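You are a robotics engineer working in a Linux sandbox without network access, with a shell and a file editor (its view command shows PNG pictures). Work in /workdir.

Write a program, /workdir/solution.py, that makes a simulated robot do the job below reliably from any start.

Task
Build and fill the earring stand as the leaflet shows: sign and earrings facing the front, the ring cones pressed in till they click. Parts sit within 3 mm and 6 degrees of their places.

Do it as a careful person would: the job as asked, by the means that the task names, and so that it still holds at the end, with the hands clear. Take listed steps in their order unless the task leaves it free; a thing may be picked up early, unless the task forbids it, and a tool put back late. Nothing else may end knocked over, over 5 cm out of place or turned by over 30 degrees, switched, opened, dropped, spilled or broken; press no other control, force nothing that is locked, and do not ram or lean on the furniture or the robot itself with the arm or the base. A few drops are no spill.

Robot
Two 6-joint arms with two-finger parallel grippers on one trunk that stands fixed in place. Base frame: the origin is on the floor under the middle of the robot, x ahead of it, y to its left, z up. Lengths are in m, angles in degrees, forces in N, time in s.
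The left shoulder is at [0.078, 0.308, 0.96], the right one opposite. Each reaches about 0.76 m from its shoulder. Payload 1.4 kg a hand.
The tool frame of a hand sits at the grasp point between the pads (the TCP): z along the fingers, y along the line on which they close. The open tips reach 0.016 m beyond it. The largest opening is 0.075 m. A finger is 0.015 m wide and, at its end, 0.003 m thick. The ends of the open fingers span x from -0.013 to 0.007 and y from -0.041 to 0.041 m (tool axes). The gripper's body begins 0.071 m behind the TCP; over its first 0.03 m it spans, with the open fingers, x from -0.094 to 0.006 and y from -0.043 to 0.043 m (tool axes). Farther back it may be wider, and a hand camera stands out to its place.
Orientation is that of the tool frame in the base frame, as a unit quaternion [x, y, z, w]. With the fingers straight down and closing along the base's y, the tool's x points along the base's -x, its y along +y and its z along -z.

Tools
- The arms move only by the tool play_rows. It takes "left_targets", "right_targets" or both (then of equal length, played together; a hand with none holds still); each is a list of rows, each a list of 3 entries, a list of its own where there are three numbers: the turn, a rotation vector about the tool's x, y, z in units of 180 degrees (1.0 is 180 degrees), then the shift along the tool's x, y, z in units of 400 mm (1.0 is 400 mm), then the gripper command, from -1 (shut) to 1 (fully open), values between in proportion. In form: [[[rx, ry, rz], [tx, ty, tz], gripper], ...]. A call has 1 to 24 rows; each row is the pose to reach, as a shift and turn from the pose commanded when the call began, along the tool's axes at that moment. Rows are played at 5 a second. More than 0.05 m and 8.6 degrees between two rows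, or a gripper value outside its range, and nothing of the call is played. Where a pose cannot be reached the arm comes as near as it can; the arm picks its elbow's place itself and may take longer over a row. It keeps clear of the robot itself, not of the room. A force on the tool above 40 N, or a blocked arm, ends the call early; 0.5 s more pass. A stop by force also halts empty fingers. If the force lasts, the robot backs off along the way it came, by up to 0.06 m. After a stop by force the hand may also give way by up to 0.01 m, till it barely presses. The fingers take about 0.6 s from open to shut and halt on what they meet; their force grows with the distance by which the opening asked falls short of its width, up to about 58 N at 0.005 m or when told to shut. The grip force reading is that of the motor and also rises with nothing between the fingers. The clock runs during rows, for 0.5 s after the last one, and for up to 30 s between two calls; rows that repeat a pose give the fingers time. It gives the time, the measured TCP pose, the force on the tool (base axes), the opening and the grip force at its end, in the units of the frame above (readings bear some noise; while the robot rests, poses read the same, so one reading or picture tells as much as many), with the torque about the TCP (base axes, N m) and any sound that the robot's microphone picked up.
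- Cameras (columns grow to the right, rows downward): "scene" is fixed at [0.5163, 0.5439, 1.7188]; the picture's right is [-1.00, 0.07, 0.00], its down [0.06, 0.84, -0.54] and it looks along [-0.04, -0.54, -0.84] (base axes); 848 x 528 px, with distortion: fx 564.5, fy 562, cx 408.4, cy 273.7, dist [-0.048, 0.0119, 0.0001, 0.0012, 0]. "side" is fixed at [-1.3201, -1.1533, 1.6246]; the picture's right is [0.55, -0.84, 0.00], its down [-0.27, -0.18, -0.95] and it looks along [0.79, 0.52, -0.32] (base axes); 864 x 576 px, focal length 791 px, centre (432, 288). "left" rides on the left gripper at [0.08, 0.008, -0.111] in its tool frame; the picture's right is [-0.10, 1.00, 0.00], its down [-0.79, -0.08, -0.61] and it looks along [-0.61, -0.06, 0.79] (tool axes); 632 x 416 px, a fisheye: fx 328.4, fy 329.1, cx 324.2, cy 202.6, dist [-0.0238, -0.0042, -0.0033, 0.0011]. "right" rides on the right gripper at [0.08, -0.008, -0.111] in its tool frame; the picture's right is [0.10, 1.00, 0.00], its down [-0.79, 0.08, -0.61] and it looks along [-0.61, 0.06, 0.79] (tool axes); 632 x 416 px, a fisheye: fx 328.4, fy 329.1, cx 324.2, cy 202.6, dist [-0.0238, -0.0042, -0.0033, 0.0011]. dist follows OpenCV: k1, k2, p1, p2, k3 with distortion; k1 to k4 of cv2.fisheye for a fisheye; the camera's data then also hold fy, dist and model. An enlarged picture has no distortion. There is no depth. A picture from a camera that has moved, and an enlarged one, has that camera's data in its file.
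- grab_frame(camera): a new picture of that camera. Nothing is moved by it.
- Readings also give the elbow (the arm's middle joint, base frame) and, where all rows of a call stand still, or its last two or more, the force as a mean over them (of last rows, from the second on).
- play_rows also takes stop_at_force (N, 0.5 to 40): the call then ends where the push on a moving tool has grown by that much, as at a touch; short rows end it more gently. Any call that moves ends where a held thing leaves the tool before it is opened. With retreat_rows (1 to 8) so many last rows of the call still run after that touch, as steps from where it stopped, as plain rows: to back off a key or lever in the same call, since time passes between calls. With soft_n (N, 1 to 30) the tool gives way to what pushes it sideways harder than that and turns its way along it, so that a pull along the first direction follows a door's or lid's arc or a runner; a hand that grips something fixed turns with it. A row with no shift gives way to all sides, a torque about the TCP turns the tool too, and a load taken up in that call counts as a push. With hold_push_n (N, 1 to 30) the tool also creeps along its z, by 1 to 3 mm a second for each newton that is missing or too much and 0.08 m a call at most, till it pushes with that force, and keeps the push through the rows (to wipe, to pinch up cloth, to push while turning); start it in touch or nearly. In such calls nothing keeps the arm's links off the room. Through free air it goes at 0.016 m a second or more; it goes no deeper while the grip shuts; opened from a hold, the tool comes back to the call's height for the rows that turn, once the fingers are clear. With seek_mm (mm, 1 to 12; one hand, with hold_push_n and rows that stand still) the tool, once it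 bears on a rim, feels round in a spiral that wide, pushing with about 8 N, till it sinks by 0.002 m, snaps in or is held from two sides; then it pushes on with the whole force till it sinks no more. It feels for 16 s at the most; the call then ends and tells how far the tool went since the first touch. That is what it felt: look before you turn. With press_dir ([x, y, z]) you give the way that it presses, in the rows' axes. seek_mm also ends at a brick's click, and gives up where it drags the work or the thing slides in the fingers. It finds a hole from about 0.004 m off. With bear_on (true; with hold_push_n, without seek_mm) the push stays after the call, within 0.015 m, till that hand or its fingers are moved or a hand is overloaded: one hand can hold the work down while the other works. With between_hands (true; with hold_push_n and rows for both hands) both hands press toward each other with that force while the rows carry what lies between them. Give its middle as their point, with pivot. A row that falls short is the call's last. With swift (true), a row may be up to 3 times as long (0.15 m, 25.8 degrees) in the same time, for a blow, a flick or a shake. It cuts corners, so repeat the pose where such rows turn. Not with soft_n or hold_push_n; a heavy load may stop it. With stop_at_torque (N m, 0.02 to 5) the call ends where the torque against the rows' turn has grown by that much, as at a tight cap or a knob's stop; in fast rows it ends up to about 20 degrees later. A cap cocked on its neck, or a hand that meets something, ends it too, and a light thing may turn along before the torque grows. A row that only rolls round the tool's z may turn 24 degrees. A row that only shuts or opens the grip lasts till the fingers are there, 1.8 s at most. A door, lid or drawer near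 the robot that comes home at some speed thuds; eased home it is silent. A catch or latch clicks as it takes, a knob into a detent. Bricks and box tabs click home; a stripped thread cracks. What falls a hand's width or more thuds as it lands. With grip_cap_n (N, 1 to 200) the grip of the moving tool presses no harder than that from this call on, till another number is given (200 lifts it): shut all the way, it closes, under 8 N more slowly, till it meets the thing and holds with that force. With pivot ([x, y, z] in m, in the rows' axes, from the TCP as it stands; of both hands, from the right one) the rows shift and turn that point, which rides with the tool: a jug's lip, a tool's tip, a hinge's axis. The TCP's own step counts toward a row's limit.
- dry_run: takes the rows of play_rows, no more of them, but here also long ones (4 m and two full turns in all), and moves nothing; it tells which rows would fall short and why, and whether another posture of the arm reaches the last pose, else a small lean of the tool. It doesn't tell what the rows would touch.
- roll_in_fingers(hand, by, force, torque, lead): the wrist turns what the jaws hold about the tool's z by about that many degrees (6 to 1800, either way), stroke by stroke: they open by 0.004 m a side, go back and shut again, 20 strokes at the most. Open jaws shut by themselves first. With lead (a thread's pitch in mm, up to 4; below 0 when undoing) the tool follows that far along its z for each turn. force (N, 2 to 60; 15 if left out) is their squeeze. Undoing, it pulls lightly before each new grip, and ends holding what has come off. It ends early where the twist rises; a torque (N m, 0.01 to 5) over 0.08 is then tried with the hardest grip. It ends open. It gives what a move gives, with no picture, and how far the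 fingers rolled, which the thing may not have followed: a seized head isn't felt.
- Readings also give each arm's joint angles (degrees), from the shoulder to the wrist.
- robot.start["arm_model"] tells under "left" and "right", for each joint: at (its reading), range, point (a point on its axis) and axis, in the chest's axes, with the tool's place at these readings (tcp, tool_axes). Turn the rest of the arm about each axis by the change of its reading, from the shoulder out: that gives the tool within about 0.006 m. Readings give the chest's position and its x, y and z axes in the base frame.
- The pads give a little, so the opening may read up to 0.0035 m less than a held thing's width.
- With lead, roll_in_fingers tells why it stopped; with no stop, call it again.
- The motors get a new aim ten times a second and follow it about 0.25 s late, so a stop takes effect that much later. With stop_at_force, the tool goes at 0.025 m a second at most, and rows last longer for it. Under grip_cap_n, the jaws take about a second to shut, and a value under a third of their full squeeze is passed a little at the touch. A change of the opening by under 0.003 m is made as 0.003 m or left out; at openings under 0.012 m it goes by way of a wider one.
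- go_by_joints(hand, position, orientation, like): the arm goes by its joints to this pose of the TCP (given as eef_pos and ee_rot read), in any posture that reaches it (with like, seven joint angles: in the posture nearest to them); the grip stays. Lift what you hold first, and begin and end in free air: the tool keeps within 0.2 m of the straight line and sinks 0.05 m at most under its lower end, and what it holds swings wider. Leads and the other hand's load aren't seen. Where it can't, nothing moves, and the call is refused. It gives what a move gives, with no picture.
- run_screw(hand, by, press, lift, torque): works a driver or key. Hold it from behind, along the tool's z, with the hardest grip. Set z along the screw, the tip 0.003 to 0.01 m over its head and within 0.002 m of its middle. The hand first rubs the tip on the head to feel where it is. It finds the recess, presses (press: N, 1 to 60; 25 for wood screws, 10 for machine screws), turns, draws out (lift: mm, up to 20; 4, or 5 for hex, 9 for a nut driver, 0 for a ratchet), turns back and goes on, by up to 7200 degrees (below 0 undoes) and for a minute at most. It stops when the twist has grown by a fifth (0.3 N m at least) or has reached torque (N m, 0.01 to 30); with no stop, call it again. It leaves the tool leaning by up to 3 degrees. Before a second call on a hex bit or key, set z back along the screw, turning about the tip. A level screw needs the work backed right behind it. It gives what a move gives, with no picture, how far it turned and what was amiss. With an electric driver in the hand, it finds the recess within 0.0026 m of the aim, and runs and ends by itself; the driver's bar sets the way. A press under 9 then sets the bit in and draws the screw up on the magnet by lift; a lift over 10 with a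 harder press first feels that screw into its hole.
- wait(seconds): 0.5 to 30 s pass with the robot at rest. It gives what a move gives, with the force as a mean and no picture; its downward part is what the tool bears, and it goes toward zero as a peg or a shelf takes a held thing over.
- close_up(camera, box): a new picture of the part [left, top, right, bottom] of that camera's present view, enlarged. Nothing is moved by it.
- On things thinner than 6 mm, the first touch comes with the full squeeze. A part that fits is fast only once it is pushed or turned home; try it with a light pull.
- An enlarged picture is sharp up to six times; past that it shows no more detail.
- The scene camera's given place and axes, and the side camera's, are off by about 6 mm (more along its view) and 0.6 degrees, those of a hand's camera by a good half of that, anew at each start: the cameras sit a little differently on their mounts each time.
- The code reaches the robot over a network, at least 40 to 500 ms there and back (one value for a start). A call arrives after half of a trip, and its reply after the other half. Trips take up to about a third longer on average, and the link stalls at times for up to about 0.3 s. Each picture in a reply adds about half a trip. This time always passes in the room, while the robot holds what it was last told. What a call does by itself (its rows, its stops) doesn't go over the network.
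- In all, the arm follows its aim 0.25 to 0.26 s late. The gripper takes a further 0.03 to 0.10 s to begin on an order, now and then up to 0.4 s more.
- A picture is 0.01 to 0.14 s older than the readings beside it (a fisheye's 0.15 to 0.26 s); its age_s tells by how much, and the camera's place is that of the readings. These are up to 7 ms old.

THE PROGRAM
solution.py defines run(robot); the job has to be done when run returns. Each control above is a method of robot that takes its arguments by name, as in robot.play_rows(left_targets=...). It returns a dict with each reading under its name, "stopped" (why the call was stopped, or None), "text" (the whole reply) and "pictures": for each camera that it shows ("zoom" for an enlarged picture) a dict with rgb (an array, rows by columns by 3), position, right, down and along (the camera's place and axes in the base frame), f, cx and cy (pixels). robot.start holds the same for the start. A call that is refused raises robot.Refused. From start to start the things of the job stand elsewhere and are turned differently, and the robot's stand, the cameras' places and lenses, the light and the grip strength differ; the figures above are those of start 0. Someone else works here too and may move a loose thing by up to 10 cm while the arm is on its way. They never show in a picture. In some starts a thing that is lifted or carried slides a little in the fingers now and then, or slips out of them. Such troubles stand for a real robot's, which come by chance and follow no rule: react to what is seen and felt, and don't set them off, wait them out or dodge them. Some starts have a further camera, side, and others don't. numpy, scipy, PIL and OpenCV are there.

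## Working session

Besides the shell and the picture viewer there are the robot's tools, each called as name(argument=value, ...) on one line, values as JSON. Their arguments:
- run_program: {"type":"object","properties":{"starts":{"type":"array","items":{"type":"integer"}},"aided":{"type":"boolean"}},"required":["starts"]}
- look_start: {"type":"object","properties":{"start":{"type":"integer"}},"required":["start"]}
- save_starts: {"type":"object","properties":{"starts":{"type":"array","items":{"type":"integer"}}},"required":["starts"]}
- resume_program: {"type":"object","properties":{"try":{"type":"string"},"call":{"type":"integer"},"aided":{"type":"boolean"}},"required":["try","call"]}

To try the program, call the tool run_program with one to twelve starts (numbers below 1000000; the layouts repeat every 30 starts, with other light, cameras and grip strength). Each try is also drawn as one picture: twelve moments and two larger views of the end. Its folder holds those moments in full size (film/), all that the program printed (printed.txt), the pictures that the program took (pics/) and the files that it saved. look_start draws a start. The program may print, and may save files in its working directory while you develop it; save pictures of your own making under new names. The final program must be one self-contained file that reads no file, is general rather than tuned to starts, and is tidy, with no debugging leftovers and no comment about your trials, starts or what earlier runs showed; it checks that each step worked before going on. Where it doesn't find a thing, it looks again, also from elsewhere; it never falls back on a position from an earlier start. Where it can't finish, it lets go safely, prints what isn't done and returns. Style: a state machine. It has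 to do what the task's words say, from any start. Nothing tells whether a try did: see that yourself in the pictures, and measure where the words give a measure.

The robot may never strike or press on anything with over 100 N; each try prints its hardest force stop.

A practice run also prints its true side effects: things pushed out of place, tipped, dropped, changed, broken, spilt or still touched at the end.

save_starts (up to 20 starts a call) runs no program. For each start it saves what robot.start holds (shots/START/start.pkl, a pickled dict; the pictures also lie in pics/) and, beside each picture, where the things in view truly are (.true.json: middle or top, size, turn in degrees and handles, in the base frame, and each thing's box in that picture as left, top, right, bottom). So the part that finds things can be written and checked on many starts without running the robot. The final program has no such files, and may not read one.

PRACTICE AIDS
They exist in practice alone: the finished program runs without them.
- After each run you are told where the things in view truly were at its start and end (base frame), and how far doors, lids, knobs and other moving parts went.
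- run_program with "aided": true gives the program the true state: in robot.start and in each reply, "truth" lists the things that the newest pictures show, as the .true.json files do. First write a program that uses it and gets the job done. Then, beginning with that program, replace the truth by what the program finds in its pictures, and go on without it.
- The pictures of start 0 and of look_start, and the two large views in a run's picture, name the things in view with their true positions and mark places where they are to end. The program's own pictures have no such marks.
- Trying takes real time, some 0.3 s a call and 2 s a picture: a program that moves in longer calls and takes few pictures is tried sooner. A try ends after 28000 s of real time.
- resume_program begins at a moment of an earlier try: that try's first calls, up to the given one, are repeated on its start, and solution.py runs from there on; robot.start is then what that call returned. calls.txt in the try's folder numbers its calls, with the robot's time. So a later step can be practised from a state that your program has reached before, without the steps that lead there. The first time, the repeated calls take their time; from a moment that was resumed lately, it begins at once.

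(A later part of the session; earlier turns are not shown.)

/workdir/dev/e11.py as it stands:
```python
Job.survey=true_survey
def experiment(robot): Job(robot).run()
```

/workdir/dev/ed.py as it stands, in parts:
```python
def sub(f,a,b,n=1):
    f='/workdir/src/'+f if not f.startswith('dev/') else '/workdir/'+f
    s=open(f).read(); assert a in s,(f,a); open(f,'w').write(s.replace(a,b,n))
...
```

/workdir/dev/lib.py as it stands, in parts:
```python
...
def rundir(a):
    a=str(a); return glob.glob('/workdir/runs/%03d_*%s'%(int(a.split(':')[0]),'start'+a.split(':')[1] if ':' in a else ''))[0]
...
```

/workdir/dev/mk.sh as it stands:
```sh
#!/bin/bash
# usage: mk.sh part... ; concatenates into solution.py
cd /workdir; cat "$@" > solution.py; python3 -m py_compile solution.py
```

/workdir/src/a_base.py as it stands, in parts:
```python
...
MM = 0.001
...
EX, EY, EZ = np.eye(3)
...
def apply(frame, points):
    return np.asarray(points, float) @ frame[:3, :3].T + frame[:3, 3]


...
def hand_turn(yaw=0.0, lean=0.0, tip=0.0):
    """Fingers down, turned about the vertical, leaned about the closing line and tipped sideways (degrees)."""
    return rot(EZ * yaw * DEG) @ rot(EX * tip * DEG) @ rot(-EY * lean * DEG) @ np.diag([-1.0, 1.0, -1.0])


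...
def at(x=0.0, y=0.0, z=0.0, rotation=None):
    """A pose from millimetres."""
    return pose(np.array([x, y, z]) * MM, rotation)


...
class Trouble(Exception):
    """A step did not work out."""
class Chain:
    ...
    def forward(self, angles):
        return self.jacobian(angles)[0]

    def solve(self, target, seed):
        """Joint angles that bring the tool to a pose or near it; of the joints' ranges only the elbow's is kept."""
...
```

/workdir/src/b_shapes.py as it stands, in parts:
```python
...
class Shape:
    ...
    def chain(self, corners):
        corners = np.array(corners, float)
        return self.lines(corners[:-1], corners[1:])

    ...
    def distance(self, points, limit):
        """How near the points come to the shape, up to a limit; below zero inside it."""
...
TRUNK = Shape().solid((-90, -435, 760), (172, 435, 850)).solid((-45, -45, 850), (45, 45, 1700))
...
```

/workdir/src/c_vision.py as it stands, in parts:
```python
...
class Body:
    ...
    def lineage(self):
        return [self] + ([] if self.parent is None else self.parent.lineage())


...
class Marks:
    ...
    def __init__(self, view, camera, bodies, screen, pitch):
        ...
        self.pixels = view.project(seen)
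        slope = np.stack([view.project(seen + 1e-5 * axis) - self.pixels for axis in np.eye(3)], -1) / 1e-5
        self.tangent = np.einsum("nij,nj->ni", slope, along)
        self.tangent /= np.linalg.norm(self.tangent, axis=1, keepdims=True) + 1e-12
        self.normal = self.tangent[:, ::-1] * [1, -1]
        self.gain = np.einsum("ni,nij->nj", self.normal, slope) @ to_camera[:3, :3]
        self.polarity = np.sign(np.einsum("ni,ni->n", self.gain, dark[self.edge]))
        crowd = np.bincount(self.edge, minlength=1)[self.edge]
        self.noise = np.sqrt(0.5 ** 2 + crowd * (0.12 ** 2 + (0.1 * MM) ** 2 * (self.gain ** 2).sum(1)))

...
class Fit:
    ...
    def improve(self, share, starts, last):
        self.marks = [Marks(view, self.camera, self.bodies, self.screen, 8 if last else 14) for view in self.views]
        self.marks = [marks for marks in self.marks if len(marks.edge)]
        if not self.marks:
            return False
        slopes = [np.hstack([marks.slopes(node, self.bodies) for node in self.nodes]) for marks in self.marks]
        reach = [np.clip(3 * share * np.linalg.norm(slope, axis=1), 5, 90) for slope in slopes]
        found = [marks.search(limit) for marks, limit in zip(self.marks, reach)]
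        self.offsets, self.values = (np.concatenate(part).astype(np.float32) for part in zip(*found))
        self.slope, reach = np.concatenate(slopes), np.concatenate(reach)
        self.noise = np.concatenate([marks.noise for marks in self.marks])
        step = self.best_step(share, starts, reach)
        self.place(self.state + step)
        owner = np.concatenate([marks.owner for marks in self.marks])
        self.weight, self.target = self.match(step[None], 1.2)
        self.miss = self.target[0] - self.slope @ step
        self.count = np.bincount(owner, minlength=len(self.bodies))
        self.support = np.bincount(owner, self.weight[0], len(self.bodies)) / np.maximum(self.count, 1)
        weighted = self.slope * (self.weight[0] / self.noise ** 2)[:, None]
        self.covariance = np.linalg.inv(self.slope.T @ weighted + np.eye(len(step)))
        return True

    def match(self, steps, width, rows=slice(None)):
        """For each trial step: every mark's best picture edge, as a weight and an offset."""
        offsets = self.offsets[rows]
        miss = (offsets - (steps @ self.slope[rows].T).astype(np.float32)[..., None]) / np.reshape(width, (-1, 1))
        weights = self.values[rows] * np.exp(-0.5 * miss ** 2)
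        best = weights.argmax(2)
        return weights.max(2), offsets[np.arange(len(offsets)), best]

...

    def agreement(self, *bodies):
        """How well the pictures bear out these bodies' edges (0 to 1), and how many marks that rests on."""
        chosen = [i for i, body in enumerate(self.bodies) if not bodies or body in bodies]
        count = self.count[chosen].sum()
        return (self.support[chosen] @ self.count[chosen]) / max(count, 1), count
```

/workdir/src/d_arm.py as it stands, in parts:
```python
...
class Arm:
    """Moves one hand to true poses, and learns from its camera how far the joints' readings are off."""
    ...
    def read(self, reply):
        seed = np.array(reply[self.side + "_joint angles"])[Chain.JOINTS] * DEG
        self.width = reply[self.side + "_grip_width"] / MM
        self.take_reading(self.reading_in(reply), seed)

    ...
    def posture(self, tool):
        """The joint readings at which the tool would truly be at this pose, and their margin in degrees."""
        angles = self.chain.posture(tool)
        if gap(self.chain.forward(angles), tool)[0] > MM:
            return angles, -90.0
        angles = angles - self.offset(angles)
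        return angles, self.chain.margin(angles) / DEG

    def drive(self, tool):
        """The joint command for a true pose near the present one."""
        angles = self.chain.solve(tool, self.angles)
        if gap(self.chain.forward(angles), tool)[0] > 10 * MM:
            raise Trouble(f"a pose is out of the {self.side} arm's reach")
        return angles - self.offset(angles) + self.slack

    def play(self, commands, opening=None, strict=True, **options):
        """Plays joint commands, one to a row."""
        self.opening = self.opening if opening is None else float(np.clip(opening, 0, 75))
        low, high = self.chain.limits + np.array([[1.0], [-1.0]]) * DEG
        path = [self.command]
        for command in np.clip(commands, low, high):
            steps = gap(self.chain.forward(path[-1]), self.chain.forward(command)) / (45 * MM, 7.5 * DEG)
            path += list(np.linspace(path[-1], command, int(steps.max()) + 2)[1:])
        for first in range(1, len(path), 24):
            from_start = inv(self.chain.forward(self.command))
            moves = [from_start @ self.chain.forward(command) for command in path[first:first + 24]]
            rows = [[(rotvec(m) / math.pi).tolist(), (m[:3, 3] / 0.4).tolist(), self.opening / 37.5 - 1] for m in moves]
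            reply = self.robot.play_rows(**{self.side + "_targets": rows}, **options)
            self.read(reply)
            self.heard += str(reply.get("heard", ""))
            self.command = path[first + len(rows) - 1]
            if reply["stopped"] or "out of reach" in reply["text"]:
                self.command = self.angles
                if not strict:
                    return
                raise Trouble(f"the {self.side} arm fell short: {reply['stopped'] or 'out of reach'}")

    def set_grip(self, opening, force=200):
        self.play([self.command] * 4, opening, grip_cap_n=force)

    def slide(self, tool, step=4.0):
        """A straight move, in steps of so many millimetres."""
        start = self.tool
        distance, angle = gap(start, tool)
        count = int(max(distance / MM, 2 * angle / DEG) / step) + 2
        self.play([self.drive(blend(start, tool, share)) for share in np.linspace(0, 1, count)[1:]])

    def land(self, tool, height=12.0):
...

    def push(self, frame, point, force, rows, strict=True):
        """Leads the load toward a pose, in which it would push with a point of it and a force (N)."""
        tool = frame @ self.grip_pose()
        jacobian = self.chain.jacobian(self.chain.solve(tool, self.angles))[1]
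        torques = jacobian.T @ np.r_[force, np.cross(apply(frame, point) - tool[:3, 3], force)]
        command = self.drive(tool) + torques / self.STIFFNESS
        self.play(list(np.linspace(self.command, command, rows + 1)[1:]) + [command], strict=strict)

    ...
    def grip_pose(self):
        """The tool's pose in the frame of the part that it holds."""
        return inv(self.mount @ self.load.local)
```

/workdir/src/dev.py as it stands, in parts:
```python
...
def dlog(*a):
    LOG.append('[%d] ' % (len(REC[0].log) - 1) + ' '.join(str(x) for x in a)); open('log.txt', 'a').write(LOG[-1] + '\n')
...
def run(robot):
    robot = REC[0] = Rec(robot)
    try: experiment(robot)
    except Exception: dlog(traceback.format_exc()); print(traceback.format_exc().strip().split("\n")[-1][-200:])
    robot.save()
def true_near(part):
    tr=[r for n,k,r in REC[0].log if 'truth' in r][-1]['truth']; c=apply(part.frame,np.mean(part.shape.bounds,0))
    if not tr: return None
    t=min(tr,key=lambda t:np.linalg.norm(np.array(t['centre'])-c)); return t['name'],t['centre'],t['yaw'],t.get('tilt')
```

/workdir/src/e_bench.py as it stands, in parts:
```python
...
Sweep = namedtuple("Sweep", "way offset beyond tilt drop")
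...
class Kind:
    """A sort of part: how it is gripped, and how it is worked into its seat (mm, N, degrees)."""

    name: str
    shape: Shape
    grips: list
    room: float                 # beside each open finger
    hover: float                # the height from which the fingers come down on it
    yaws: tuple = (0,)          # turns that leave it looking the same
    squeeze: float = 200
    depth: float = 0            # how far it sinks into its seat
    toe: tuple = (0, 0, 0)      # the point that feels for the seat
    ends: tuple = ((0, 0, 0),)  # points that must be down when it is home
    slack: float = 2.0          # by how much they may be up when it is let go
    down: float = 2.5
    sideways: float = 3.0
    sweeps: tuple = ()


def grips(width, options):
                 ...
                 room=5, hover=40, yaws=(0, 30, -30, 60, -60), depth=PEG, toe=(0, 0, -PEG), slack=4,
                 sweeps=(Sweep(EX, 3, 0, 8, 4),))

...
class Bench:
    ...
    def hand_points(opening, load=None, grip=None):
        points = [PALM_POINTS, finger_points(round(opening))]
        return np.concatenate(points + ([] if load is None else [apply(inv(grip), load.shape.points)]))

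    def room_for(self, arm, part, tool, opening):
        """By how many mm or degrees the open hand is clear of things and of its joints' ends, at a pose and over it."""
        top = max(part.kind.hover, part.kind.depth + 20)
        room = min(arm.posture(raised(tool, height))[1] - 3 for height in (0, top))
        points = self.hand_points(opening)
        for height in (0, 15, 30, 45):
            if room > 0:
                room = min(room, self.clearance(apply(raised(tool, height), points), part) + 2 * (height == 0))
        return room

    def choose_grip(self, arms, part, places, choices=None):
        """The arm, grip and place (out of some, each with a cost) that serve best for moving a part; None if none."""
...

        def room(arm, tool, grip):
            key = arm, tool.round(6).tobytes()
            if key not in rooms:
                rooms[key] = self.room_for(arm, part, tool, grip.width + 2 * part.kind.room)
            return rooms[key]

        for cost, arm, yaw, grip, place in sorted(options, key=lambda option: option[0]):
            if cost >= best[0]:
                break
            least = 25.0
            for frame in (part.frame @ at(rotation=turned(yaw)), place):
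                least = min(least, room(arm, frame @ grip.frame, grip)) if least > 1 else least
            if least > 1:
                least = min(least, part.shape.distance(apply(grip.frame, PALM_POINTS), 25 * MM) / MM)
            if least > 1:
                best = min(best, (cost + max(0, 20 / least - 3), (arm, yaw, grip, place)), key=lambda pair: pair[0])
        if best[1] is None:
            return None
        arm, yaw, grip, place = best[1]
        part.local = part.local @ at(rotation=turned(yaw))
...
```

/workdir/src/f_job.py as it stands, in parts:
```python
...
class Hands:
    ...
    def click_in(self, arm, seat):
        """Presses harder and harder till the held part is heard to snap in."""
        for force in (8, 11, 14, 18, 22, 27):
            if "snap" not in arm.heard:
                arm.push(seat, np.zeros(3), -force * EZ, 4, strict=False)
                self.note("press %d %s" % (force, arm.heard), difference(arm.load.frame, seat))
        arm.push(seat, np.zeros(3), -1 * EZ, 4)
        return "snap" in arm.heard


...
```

```bash
cd /workdir; tail -40 runs/020_start0/log.txt | cut -c1-220; cat dev/show.py dev/calls.py dev/lib.py
```

```text
      pressed [ 0.8  0.5 -0.2] [0.3 0.4 0.9]
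[465]      look098 r 0.64/1024 cam 0.7 0.2 card 0.86/95 moved 0.7 0.2 base 0.05/37 moved 0.0 0.2 1.3s
[465]    final [-0.1  0.7 -0.3] [-0.2 -0.1 -0. ]
[465]    ===== fit_in card right [ 0.67  0.   -0.74] [431.4 -81.6 821.6] [-4.  0. 47.]
[469]      look099 r 0.64/628 cam 2.2 0.3 card 0.78/63 moved 0.5 0.2 0.6s
[472]      look100 r 0.61/927 cam 1.3 0.2 card 0.84/85 moved 0.4 0.2 0.7s
[472]    hover [ 0.7 -0.4  2.2] [-0.  -0.3  0.2]
[474]    grip 43.5 [-1.2  0.2 -0.8] [0.1 0.2 0.1]
[477]      look101 r 0.69/1273 cam 0.9 0.1 card 0.87/110 moved 2.1 1.1 0.7s
[481]      look102 r 0.67/1587 cam 1.5 0.1 card 0.86/110 moved 0.1 0.0 base 0.69/96 moved 0.7 0.2 cheek 0.72/129 moved 0.6 0.3 cheek 0.61/59 moved 0.1 0.3 0.9s
[484]      look103 r 0.66/1603 cam 1.2 0.2 card 0.79/111 moved 0.4 0.1 base 0.47/72 moved 0.3 0.2 cheek 0.76/109 moved 0.0 0.4 cheek 0.60/64 moved 0.0 0.2 1.7s
[484]    hover [-1.5 -0.9  0.2] [-0.1  0.4  0.2]
[487]      look104 r 0.67/1576 cam 0.9 0.1 card 0.82/111 moved 0.1 0.1 base 0.54/65 moved 0.1 0.2 cheek 0.77/110 moved 0.2 0.3 cheek 0.59/65 moved 0.2 0.2 0.8s
[487]    hover [ 0.6  2.3 -0.4] [ 0.2 -0.1 -0.2]
[490]      look105 r 0.66/1604 cam 0.7 0.1 card 0.82/112 moved 0.1 0.1 base 0.29/70 moved 0.2 0.1 cheek 0.79/111 moved 0.1 0.4 cheek 0.60/66 moved 0.1 0.1 1.4s
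[490] Traceback (most recent call last):
  File "solution.py", line 1374, in run
    try: experiment(robot)
         ~~~~~~~~~~^^^^^^^
  File "solution.py", line 1382, in experiment
    def experiment(robot): Job(robot).run()
                           ~~~~~~~~~~~~~~^^
  File "solution.py", line 1232, in run
    state = state()
  File "solution.py", line 1299, in fit_in
    if self.hands.insert(arm, seat, doubts, (-1) ** attempt):
       ~~~~~~~~~~~~~~~~~^^^^^^^^^^^^^^^^^^^^^^^^^^^^^^^^^^^^
  File "solution.py", line 1165, in insert
    self.approach(arm, lambda: stage(start + 5 * EZ, sweeps) @ arm.grip_pose(), look, lambda: apply(seat(), toe), 1.3)
    ~~~~~~~~~~~~~^^^^^^^^^^^^^^^^^^^^^^^^^^^^^^^^^^^^^^^^^^^^^^^^^^^^^^^^^^^^^^^^^^^^^^^^^^^^^^^^^^^^^^^^^^^^^^^^^^^^^
  File "solution.py", line 1056, in approach
    look()
    ~~~~^^
  File "solution.py", line 1153, in look
    self.look_at_load(arm, apply(seat(), toe), 0.4, doubts)
    ~~~~~~~~~~~~~~~~~^^^^^^^^^^^^^^^^^^^^^^^^^^^^^^^^^^^^^^
  File "solution.py", line 1087, in look_at_load
    raise Trouble(f"the {body.name} is not seen where it should be")
<run_path>.Trouble: the base is not seen where it should be

import sys,glob
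from PIL import Image
d=glob.glob('/workdir/runs/%03d_*%s'%(int(sys.argv[1].split(':')[0]),'start'+sys.argv[1].split(':')[1] if ':' in sys.argv[1] else ''))[0]
sc=float(sys.argv[2]); ims=[Image.open(f'{d}/look{int(n):03d}.jpg') for n in sys.argv[3:]]
ims=[i.resize((int(i.width*sc),int(i.height*sc)),Image.LANCZOS) for i in ims]
w=max(i.width for i in ims);h=max(i.height for i in ims); cols=max(1,1600//w)
M=Image.new('RGB',(w*min(cols,len(ims)),h*((len(ims)+cols-1)//cols)))
for k,i in enumerate(ims): M.paste(i,(w*(k%cols),h*(k//cols)))
M.save('/tmp/a.png')
exec(open('/workdir/dev/lib.py').read())
log=pickle.load(open(rundir(sys.argv[1])+'/log.pkl','rb')); a,b=int(sys.argv[2]),int(sys.argv[3]); st=log[0][2]
cmd={s:reading(st,s) for s in ('left','right')}
for i,(n,kw,r) in enumerate(log):
    for s in cmd:
        if n=='play_rows' and s+'_targets' in kw:
            row=kw[s+'_targets'][-1]; cmd[s]=cmd[s]@pose(np.array(row[1])*.4,rot(np.array(row[0])*math.pi))
            if a<=i<=b: print(i,s[0],len(kw[s+'_targets']),'read',reading(r,s)[:3,3]/MM,'cmd-read',difference(cmd[s],reading(r,s))/([MM]*3+[DEG]*3),'F',r[s+'_contact_force'],'w %.1f'%(r[s+'_grip_width']*1000),r['stopped'] or '',[l for l in r['text'].split('\n') if 'sound' in l.lower() or 'reach' in l or 'heard' in l] or '')
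            if r['stopped']: cmd[s]=reading(r,s)
for f in open('/workdir/dev/core').read().split(): exec(open('/workdir/'+f).read())
import pickle,sys,glob,json,os,time
from PIL import Image
np.set_printoptions(precision=2,suppress=True,linewidth=220)
def reading(r,s): return pose(r[s+'_eef_pos'],Rotation.from_quat(r[s+'_ee_rot']).as_matrix())
def rundir(a):
    a=str(a); return glob.glob('/workdir/runs/%03d_*%s'%(int(a.split(':')[0]),'start'+a.split(':')[1] if ':' in a else ''))[0]
def load_pic(f):
    c = json.load(open(f.replace('.png', '.json'))); c = {k: (np.array(v) if isinstance(v, list) else v) for k, v in c.items()}
    c['rgb'] = np.array(Image.open(f).convert('RGB')); return c
def save_row(ims, f='/tmp/a.png', cols=None):
    cols = cols or len(ims); h = max(i.shape[0] for i in ims); w = max(i.shape[1] for i in ims)
    M = np.zeros((h * ((len(ims) + cols - 1) // cols), w * cols, 3), np.uint8)
    for k, i in enumerate(ims): M[h * (k // cols):h * (k // cols) + i.shape[0], w * (k % cols):w * (k % cols) + i.shape[1]] = i
    Image.fromarray(M).save(f)
```

```bash
cd /workdir; python3 dev/calls.py 20:34 712 722; python3 - <<'E'
exec(open('/workdir/dev/lib.py').read())
log=pickle.load(open(rundir('20:34')+'/log.pkl','rb'))
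print(log[721][2]['text'])
E
python3 dev/show.py 20:0 1.3 105
```

```text
714 l 5 read [352.4  29.  795.7] cmd-read [-22.79  19.64 -24.97   4.41   5.51  -0.63] F [0.2, 0.6, 8.7] w 24.2  
715 l 5 read [352.1  29.4 795.3] cmd-read [-31.64  26.69 -32.61   5.9    7.59  -0.86] F [0.3, -0.2, 11.3] w 24.2  
716 l 5 read [351.6  29.8 794.4] cmd-read [-40.45  33.91 -39.21   7.26   9.65  -1.09] F [-0.1, -0.7, 14.2] w 24.2  
717 l 5 read [349.6  29.  793.2] cmd-read [-51.07  45.11 -47.13   9.16  12.46  -0.97] F [-0.4, -0.4, 15.2] w 24.2  ["left hand out of reach, approached as far as the arm can: row 3 (row 3: the arm would meet the robot's body; short by 0.008 m and 1.0 degrees)", 'heard: snap']
718 l 5 read [350.6  30.4 793.3] cmd-read [-51.67  46.97 -48.47   9.69  12.54  -1.02] F [0.8, -1.6, 14.6] w 24.2  
719 l 3 read [350.4  30.1 793.2] cmd-read [-50.82  45.37 -47.03   9.13  12.35  -0.86] F [-0.6, -0.8, 12.7] w 24.2  
720 l 4 read [347.9  31.4 790.4] cmd-read [-48.32  44.07 -44.23   9.04  11.71  -0.58] F [0.2, -1.1, 13.8] w 35.0  
721 l 7 read [347.6  31.5 790.4] cmd-read [-45.17  39.77  -9.19   8.84  13.23  -1.17] F [0.2, -0.2, 10.1] w 35.0  ["left hand out of reach, approached as far as the arm can: row 1 (row 1: the arm would meet the robot's body; short by 0.003 m and 1.0 degrees)"]
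t: 1260.4
left_eef_pos: [0.3476, 0.0315, 0.7904]
left_ee_rot: [0.028, 0.957, 0.0, 0.288]
left_contact_force: [0.2, -0.2, 10.1]
left_wrist_torque: [0.12, -0.07, -0.02]
left_grip_width: 0.035
left_gripper_force: 0.0
left_joint angles: [49.0, 27.4, 0.0, 119.8, 8.8, 113.9, 40.5]
left_elbow: [0.1529, 0.1929, 1.194]
left hand out of reach, approached as far as the arm can: row 1 (row 1: the arm would meet the robot's body; short by 0.003 m and 1.0 degrees)
right_eef_pos: [0.233, -0.4697, 1.0179]
right_ee_rot: [0.01, 0.995, -0.009, 0.099]
right_contact_force: [0.7, 0.1, -0.7]
right_wrist_torque: [-0.05, 0.01, -0.07]
right_grip_width: 0.0536
right_gripper_force: 0.0
right_joint angles: [-42.4, -7.1, 0.0, 101.6, 76.3, 83.1, -40.8]
right_elbow: [0.051, -0.2911, 1.222]
left joints allow a turn about the tool's z of: [170.0, -70.0]
chest position: [-0.0, 0.0001, 0.96]
chest axes: [[1.0, 0.0, 0.0001], [0.0, 1.0, 0.0001], [-0.0001, -0.0001, 1.0]]
```

View /tmp/a.png

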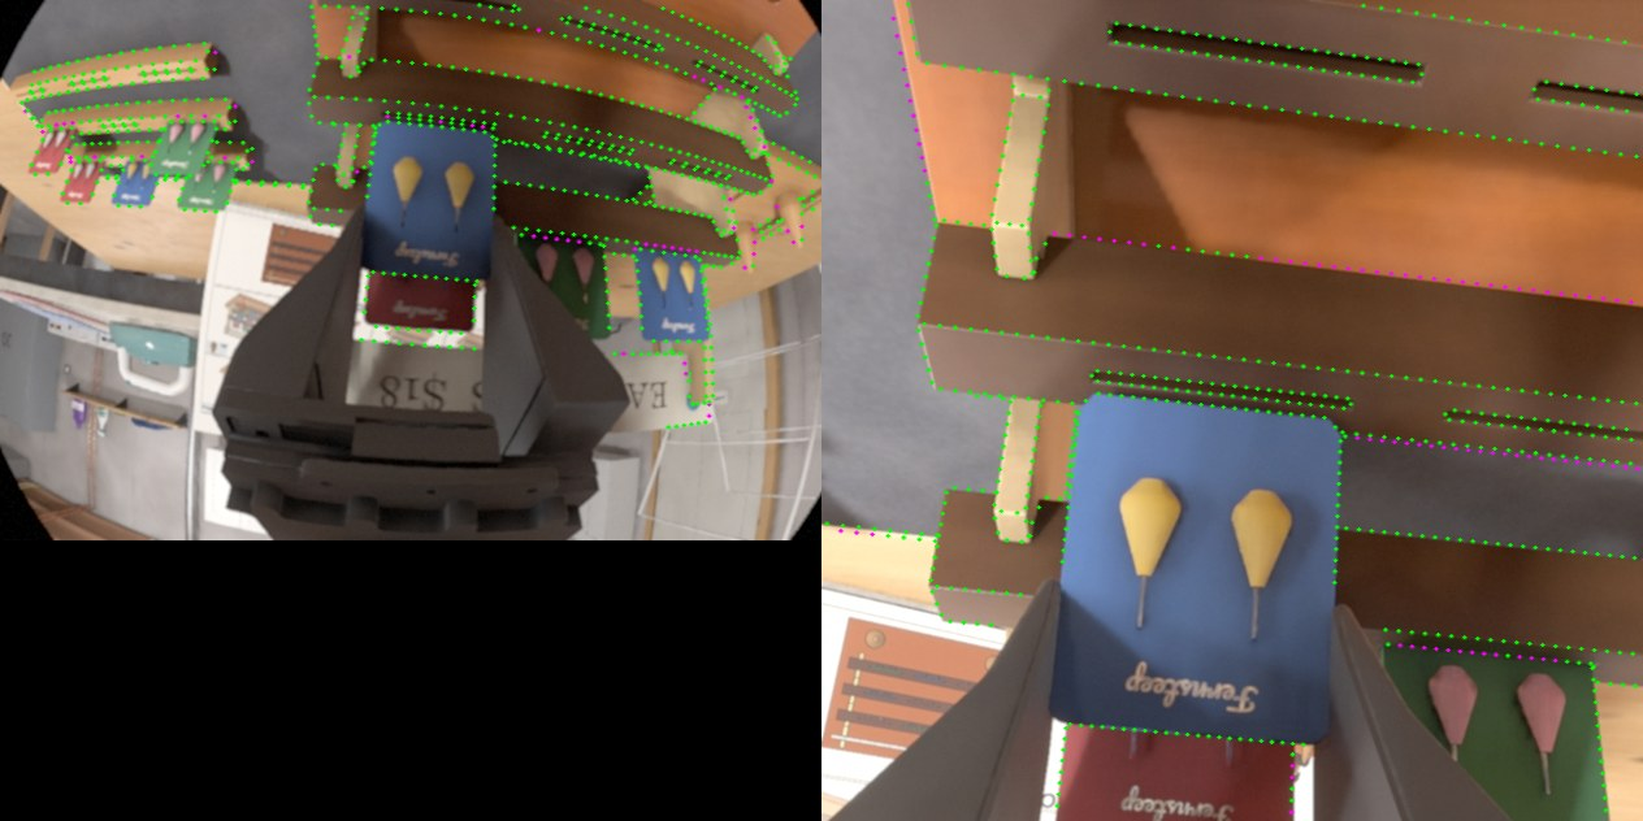

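```bash
cd /workdir; grep ' base ' runs/020_start0/log.txt | cut -c1-170 | awk 'NR%3==1'; python3 dev/show.py 20:0 1.3 98
```

```text
[61]    ===== draw_base base left [ 0.42  0.   -0.91] [420. -20. 771.] [-10.  113.2   8. ]
[72]      look020 l 0.69/731 cam 0.4 0.1 base 0.79/274 moved 0.1 0.1 0.5s
[93]    base [3.1 1.3 0. ] [0. 0. 1.]
[113]      look028 l 0.67/895 cam 0.2 0.2 cheek 0.58/199 moved 0.1 0.0 base 0.78/213 moved 0.1 0.1 0.7s
[134]      look031 l 0.68/883 cam 1.4 0.1 cheek 0.58/206 moved 0.4 0.2 base 0.79/201 moved 0.2 0.1 0.6s
[160]      look038 l 0.73/986 cam 0.9 0.2 cheek 0.75/300 moved 0.1 0.1 base 0.84/201 moved 0.1 0.2 cheek 0.71/116 moved 0.2 0.3 0.8s
[183]      look041 l 0.73/951 cam 0.8 0.3 cheek 0.81/252 moved 0.1 0.3 base 0.79/179 moved 0.1 0.1 0.2s
[219]      look048 l 0.75/1107 cam 2.9 0.1 rail 0.76/336 moved 0.1 0.2 base 0.66/128 moved 0.3 0.1 cheek 0.83/153 moved 0.4 0.2 cheek 0.85/99 moved 0.0 0.3 0.9s
[243]      look054 r 0.72/907 cam 2.0 0.2 rail 0.72/348 moved 0.1 0.0 base 0.76/98 moved 0.1 0.1 cheek 0.76/25 moved 0.1 0.2 cheek 0.74/35 moved 0.3 0.4 0.9s
[252]      look057 r 0.60/941 cam 1.3 0.1 rail 0.70/344 moved 0.1 0.0 base 0.72/96 moved 0.2 0.2 cheek 0.81/31 moved 0.0 0.1 cheek 0.70/40 moved 0.1 0.1 0.8s
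[286]      look063 r 0.73/1210 cam 1.4 0.1 rail 0.67/336 moved 0.1 0.2 base 0.70/119 moved 0.2 0.1 cheek 0.00/0 moved 0.0 0.0 cheek 0.63/53 moved 0.2 1.0 0.7s
[309]      look066 r 0.68/1111 cam 1.7 0.2 rail 0.68/482 moved 1.2 0.7 base 0.66/114 moved 0.7 0.8 0.9s
[344]      look072 l 0.48/529 cam 3.0 0.5 sign 0.35/240 moved 0.1 0.1 base 0.69/10 moved 0.4 0.2 cheek 0.00/0 moved 0.0 0.0 cheek 0.57/248 moved 0.2 0.6 1.0s
[375]      look080 r 0.66/1481 cam 0.8 0.1 card 0.85/106 moved 0.3 0.2 base 0.73/91 moved 0.2 0.4 cheek 0.73/142 moved 0.3 0.2 cheek 0.61/72 moved 0.2 0.3 0.9s
[405]      look086 r 0.68/1261 cam 1.6 0.4 card 0.89/108 moved 0.4 0.1 base 0.46/1 moved 0.6 0.1 cheek 0.80/38 moved 0.0 0.1 cheek 0.70/78 moved 0.2 0.1 0.8s
[422]      look089 r 0.68/1411 cam 0.8 0.2 card 0.85/61 moved 0.1 0.0 base 0.68/90 moved 0.3 0.2 cheek 0.78/61 moved 0.1 0.2 cheek 0.62/112 moved 0.4 0.2 1.0s
[446]      look095 r 0.67/1260 cam 1.4 0.1 card 0.88/112 moved 0.3 0.1 base 0.75/70 moved 0.4 0.1 cheek 0.75/47 moved 0.1 0.4 cheek 0.71/153 moved 0.2 0.4 0.8s
[465]      look098 r 0.64/1024 cam 0.7 0.2 card 0.86/95 moved 0.7 0.2 base 0.05/37 moved 0.0 0.2 1.3s
[487]      look104 r 0.67/1576 cam 0.9 0.1 card 0.82/111 moved 0.1 0.1 base 0.54/65 moved 0.1 0.2 cheek 0.77/110 moved 0.2 0.3 cheek 0.59/65 moved 0.2 0.2 0.8s
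```

View /tmp/a.png

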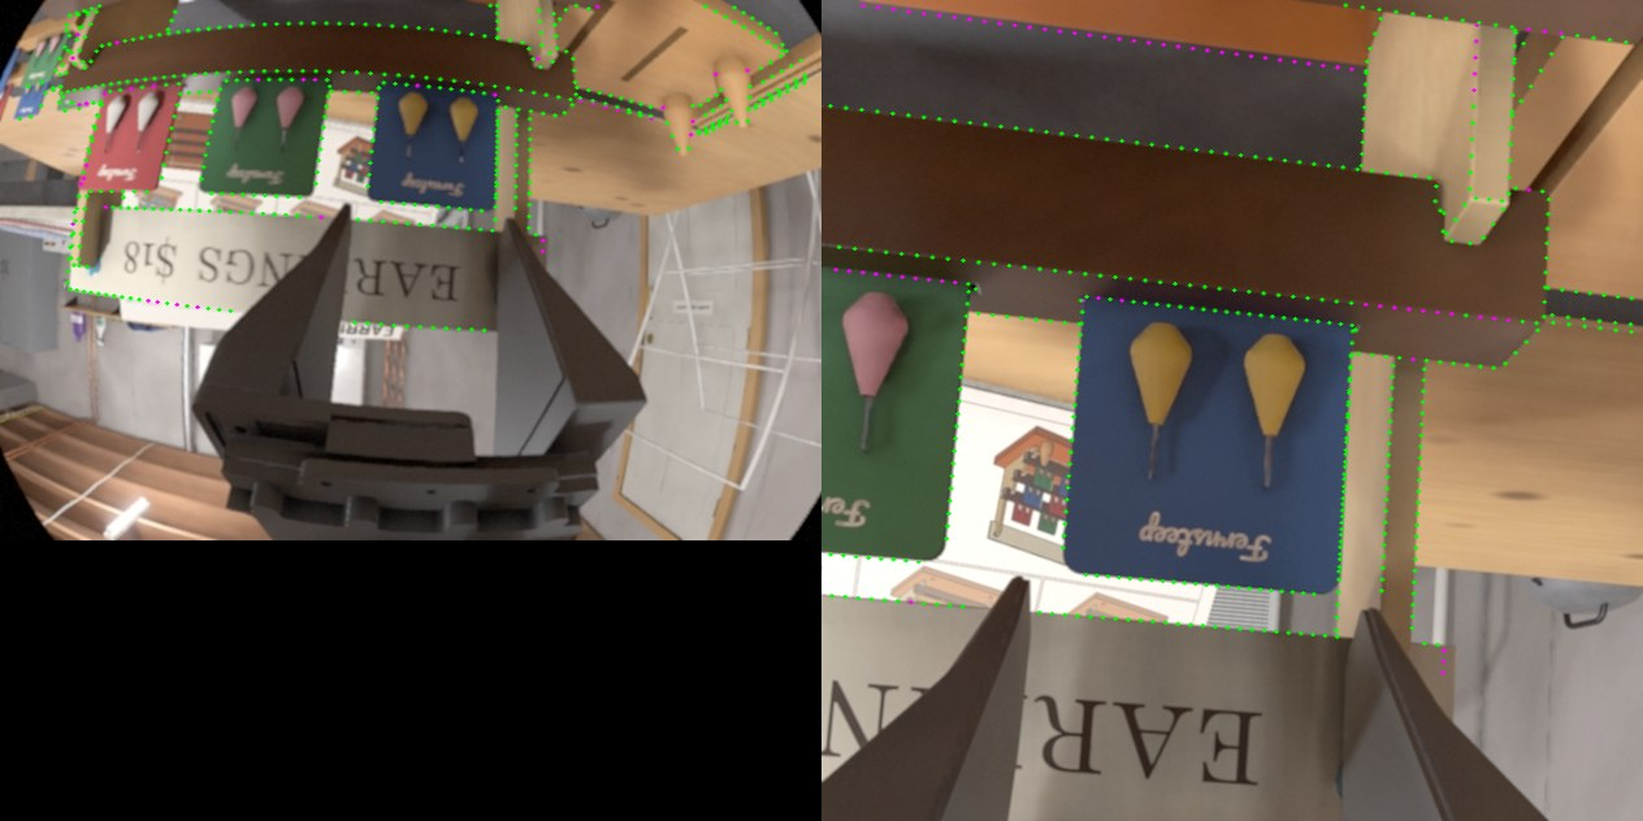

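```bash
cd /workdir; cat > dev/e12.py <<'E'
def experiment(robot):
    arm=Arm(robot,'left'); s='left'
    def rd(r): return (np.array(r[s+'_eef_pos'])*1000).round(1), np.array(r[s+'_ee_rot']).round(3), [l for l in r['text'].split('\n') if 'reach' in l or 'short' in l], r['stopped']
    t=at(330,150,900,hand_turn(0,40)); q=Rotation.from_matrix(t[:3,:3]).as_quat().tolist()
    r=robot.go_by_joints(hand=s,position=t[:3,3].tolist(),orientation=q); dlog('gbj',rd(r),r['t'])
    def rows(shifts): return [[[0,0,0],(t[:3,:3].T@np.array(v)/400).tolist(),1] for v in shifts]
    r=robot.play_rows(left_targets=rows([(0,0,-20),(0,0,-40),(0,0,-20),(0,0,0),(0,0,0)])); dlog('ref',rd(r),r['t'])
    down=[(-20*k,0,-20*k) for k in range(1,7)]
    d=robot.dry_run(left_targets=rows(down)); dlog(d['text'], list(d.keys()))
    r=robot.play_rows(left_targets=rows(down+down[-1:])); dlog('down',rd(r),r['t'])
    r=robot.play_rows(left_targets=rows([(20*k,0,20*k) for k in range(1,7)]+[(120,0,120)])); dlog('back',rd(r),r['t'])
    r=robot.go_by_joints(hand=s,position=t[:3,3].tolist(),orientation=q,like=r['left_joint angles']); dlog('gbj',rd(r),r['t'])
    r=robot.play_rows(left_targets=rows([(0,0,-20),(0,0,-40),(0,0,-20),(0,0,0),(0,0,0)])); dlog('ref',rd(r),r['t'])
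    r=robot.play_rows(left_targets=rows(down+down[::-1]+[(0,0,0)]*2)); dlog('down and back in one',rd(r),r['t'])
    r=robot.go_by_joints(hand=s,position=t[:3,3].tolist(),orientation=q,like=r['left_joint angles']); dlog('gbj',rd(r),r['t'])
    r=robot.play_rows(left_targets=rows([(0,0,-20),(0,0,-40),(0,0,-20),(0,0,0),(0,0,0)])); dlog('ref',rd(r),r['t'])
    r=robot.go_by_joints(hand=s,position=t[:3,3].tolist(),orientation=q,like=r['left_joint angles']); dlog('gbj',rd(r),r['t'])
    r=robot.play_rows(left_targets=rows([(0,0,-20),(0,0,-40),(0,0,-20),(0,0,0),(0,0,0)])); dlog('ref',rd(r),r['t'])
E
dev/mk.sh $(cat dev/core) src/dev.py dev/e12.py
```

```text
(no output)
```

run_program(starts=[0], aided=true)

```text
start 0: the program ran to its end; ended at 15 s after 12 calls; force stops 0; side effects: none; picture: runs/021_start0/film.png
truly, at the start (base frame, m): stepped cheek middle [0.538, 0.14, 0.843], turned -90.0 degrees; stepped cheek middle [0.538, 0.195, 0.843], turned -90.0 degrees; slotted card rail middle [0.37, 0.215, 0.763], turned -90.0 degrees; slotted card rail middle [0.375, -0.05, 0.763], turned -90.0 degrees; slotted card rail middle [0.385, -0.315, 0.763], turned -90.0 degrees; earring sign middle [0.525, 0.305, 0.777], turned 0.0 degrees; red earring card middle [0.472, -0.389, 0.783], turned -90.0 degrees; blue earring card middle [0.472, -0.317, 0.783], turned -90.0 degrees; green earring card middle [0.472, -0.245, 0.783], turned -90.0 degrees; green earring card middle [0.527, -0.245, 0.783], turned -90.0 degrees; red earring card middle [0.527, -0.389, 0.783], turned -90.0 degrees; blue earring card middle [0.527, -0.317, 0.783], turned -90.0 degrees; blue earring card middle [0.582, -0.317, 0.783], turned -90.0 degrees; green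 earring card middle [0.582, -0.245, 0.783], turned -90.0 degrees; red earring card middle [0.582, -0.389, 0.783], turned -90.0 degrees; ring cone middle [0.505, 0.25, 0.787], turned -90.0 degrees
truly, at the end (base frame, m): stepped cheek middle [0.538, 0.14, 0.843], turned -90.0 degrees; stepped cheek middle [0.538, 0.195, 0.843], turned -90.0 degrees; slotted card rail middle [0.37, 0.215, 0.763], turned -90.0 degrees; slotted card rail middle [0.375, -0.05, 0.763], turned -90.0 degrees; slotted card rail middle [0.385, -0.315, 0.763], turned -90.0 degrees; earring sign middle [0.525, 0.305, 0.777], turned 0.0 degrees; red earring card middle [0.472, -0.389, 0.783], turned -90.0 degrees; blue earring card middle [0.472, -0.317, 0.783], turned -90.0 degrees; green earring card middle [0.472, -0.245, 0.783], turned -90.0 degrees; green earring card middle [0.527, -0.245, 0.783], turned -90.0 degrees; red earring card middle [0.527, -0.389, 0.783], turned -90.0 degrees; blue earring card middle [0.527, -0.317, 0.783], turned -90.0 degrees; blue earring card middle [0.582, -0.317, 0.783], turned -90.0 degrees; green earring card middle [0.582, -0.245, 0.783], turned -90.0 degrees; red earring card middle [0.582, -0.389, 0.783], turned -90.0 degrees; ring cone middle [0.505, 0.25, 0.787], turned -90.0 degrees
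```

```bash
cd /workdir; cat runs/021*/log.txt | cut -c1-420
```

```text
[1] gbj (array([330.4, 149.8, 899.7]), array([-0.  ,  0.94,  0.  ,  0.34]), [], None) 1.5
[2] ref (array([328. , 152.1, 897.5]), array([0.  , 0.94, 0.  , 0.34]), [], None) 3.1
[3] left hand would fall short: row 4, 5, 6 (row 4: the arm would meet the robot's body; short by 0.023 m and 0.0 degrees; no clear posture reaches the last pose from here; it does with the tool turned by [0.0, 30.0, 0.0] degrees about the base axes) ['stopped', 'text', 'left hand would fall short', 'truth', 'pictures']
[4] down (array([264.8, 149.8, 837.5]), array([ 0.  ,  0.94, -0.  ,  0.34]), ["left hand out of reach, approached as far as the arm can: row 4 (row 4: the arm would meet the robot's body; short by 0.022 m and 0.0 degrees)"], None) 4.5
[5] back (array([381.3, 149.6, 955.9]), array([-0.  ,  0.94,  0.  ,  0.34]), [], None) 6.5
[6] gbj (array([330.5, 149.7, 899.9]), array([ 0.  ,  0.94, -0.  ,  0.34]), [], None) 7.5
[7] ref (array([329.4, 150.3, 897.4]), array([0.  , 0.94, 0.  , 0.34]), [], None) 9.0
[8] down and back in one (array([266.3, 151. , 836.9]), array([ 0.  ,  0.94, -0.  ,  0.34]), ["left hand out of reach, approached as far as the arm can: row 4 (row 4: the arm would meet the robot's body; short by 0.022 m and 0.0 degrees)"], None) 10.4
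[9] gbj (array([329.7, 150. , 898.8]), array([ 0.  ,  0.94, -0.  ,  0.34]), [], None) 11.4
[10] ref (array([327.7, 151.8, 896.7]), array([0.  , 0.94, 0.  , 0.34]), [], None) 12.9
[11] gbj (array([328.9, 150.3, 898.6]), array([0.  , 0.94, 0.  , 0.34]), [], None) 13.7
[12] ref (array([329.8, 149.6, 896.2]), array([0.  , 0.94, 0.  , 0.34]), [], None) 15.3
```

```bash
cd /workdir; cp -r src old/src_021; python3 - <<'E'
exec(open('/workdir/dev/ed.py').read())
sub('src/d_arm.py','''            if reply["stopped"] or "out of reach" in reply["text"]:
                self.command = self.angles
                if not strict:
                    return
                raise Trouble(f"the {self.side} arm fell short: {reply['stopped'] or 'out of reach'}")
''','''            if reply["stopped"] or "out of reach" in reply["text"]:
                self.resume(reply)
                if not strict:
                    return
                raise Trouble(f"the {self.side} arm fell short: {reply['stopped'] or 'out of reach'}")

    def resume(self, reply):
        """After a call that ended early, makes the place where the arm stands its command."""
        self.command = self.angles
        try:
            self.read(self.robot.go_by_joints(hand=self.side, position=list(reply[self.side + "_eef_pos"]),
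                                              orientation=list(reply[self.side + "_ee_rot"]),
                                              like=list(reply[self.side + "_joint angles"])))
        except self.robot.Refused:
            pass
''')
sub('src/d_arm.py','''        tool = frame @ self.grip_pose()
        jacobian = self.chain.jacobian(self.chain.solve(tool, self.angles))[1]
        torques = jacobian.T @ np.r_[force, np.cross(apply(frame, point) - tool[:3, 3], force)]
        command = self.drive(tool) + torques / self.STIFFNESS
''','''        tool = frame @ self.grip_pose()
        command = self.drive(tool) + self.yielding(self.chain.solve(tool, self.angles), apply(frame, point), force)
''')
sub('src/d_arm.py','''    def push(self, frame''','''    def yielding(self, angles, point, force):
        """How far the soft joints give way when the hand pushes at a point with a force."""
        tool, jacobian = self.chain.jacobian(angles)
        return jacobian.T @ np.r_[force, np.cross(point - tool[:3, 3], force)] / self.STIFFNESS

    def push(self, frame''')
sub('src/c_vision.py','''        self.support = np.bincount(owner, self.weight[0], len(self.bodies)) / np.maximum(self.count, 1)
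''','''        near = self.match(step[None], np.concatenate([marks.leeway for marks in self.marks]))[0][0]
        self.support = np.bincount(owner, near, len(self.bodies)) / np.maximum(self.count, 1)
''')
sub('src/c_vision.py','''        self.noise = np.sqrt(0.5 ** 2''','''        self.leeway = np.hypot(1.1, 0.4 * MM * np.linalg.norm(self.gain, axis=1))
        self.noise = np.sqrt(0.5 ** 2''')
sub('src/c_vision.py','''    def agreement(self, *bodies):
        """How well the pictures bear out these bodies' edges (0 to 1), and how many marks that rests on."""
        chosen = [i for i, body in enumerate(self.bodies) if not bodies or body in bodies]
''','''    def agreement(self, whole=None):
        """How well the pictures bear out a body with all that it carries (0 to 1), and on how many marks."""
        chosen = [i for i, body in enumerate(self.bodies) if whole is None or whole in body.lineage()]
''')
sub('src/e_bench.py','''        points = self.hand_points(opening)
        for height in (0, 15, 30, 45):
''','''        points = self.hand_points(opening)
        if part.kind.snap and room > 0 and seated:
            angles = arm.posture(tool)[0]
            pressing = arm.chain.forward(angles + arm.yielding(angles, tool[:3, 3], -part.kind.snap * EZ))
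            room = min(room, TRUNK.distance(apply(pressing, points), 25 * MM) / MM)
        for height in (0, 15, 30, 45):
''')
sub('src/e_bench.py','def room_for(self, arm, part, tool, opening):','def room_for(self, arm, part, tool, opening, seated):')
sub('src/e_bench.py','''        def room(arm, tool, grip):
            key = arm, tool.round(6).tobytes()
            if key not in rooms:
                rooms[key] = self.room_for(arm, part, tool, grip.width + 2 * part.kind.room)
''','''        def room(arm, tool, grip, seated):
            key = arm, tool.round(6).tobytes()
            if key not in rooms:
                rooms[key] = self.room_for(arm, part, tool, grip.width + 2 * part.kind.room, seated)
''')
sub('src/e_bench.py','least = min(least, room(arm, frame @ grip.frame, grip)) if least > 1 else least','least = min(least, room(arm, frame @ grip.frame, grip, frame is place)) if least > 1 else least')
sub('src/e_bench.py','''    sweeps: tuple = ()
''','''    sweeps: tuple = ()
    snap: float = 0             # the hardest push for a part that has to click
''')
sub('src/e_bench.py','''sweeps=(Sweep(EX, 3, 0, 8, 4),))''','''sweeps=(Sweep(EX, 3, 0, 8, 4),), snap=22)''')
sub('src/f_job.py','''        arm.push(seat, np.zeros(3), -1 * EZ, 4)
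''','''        arm.push(seat, np.zeros(3), -1 * EZ, 4, strict=False)
''')
sub('src/dev.py','''    except Exception: dlog(traceback.format_exc()); print(traceback.format_exc().strip().split("\\n")[-1][-200:])
''','''    except Exception:
        dlog(traceback.format_exc()); print(traceback.format_exc().strip().split("\\n")[-1][-200:])
        dlog('LAST', [r['text'] for n,k,r in robot.log if n=='play_rows'][-1])
        robot.wait(seconds=1.0); robot.grab_frame(camera='scene'); robot.grab_frame(camera='left'); robot.grab_frame(camera='right')
''')
E
dev/mk.sh $(cat dev/core) src/dev.py dev/e11.py
```

```text
Traceback (most recent call last):
  File "<stdin>", line 2, in <module>
  File "<string>", line 3, in sub
FileNotFoundError: [Errno 2] No such file or directory: '/workdir/src/src/d_arm.py'
```

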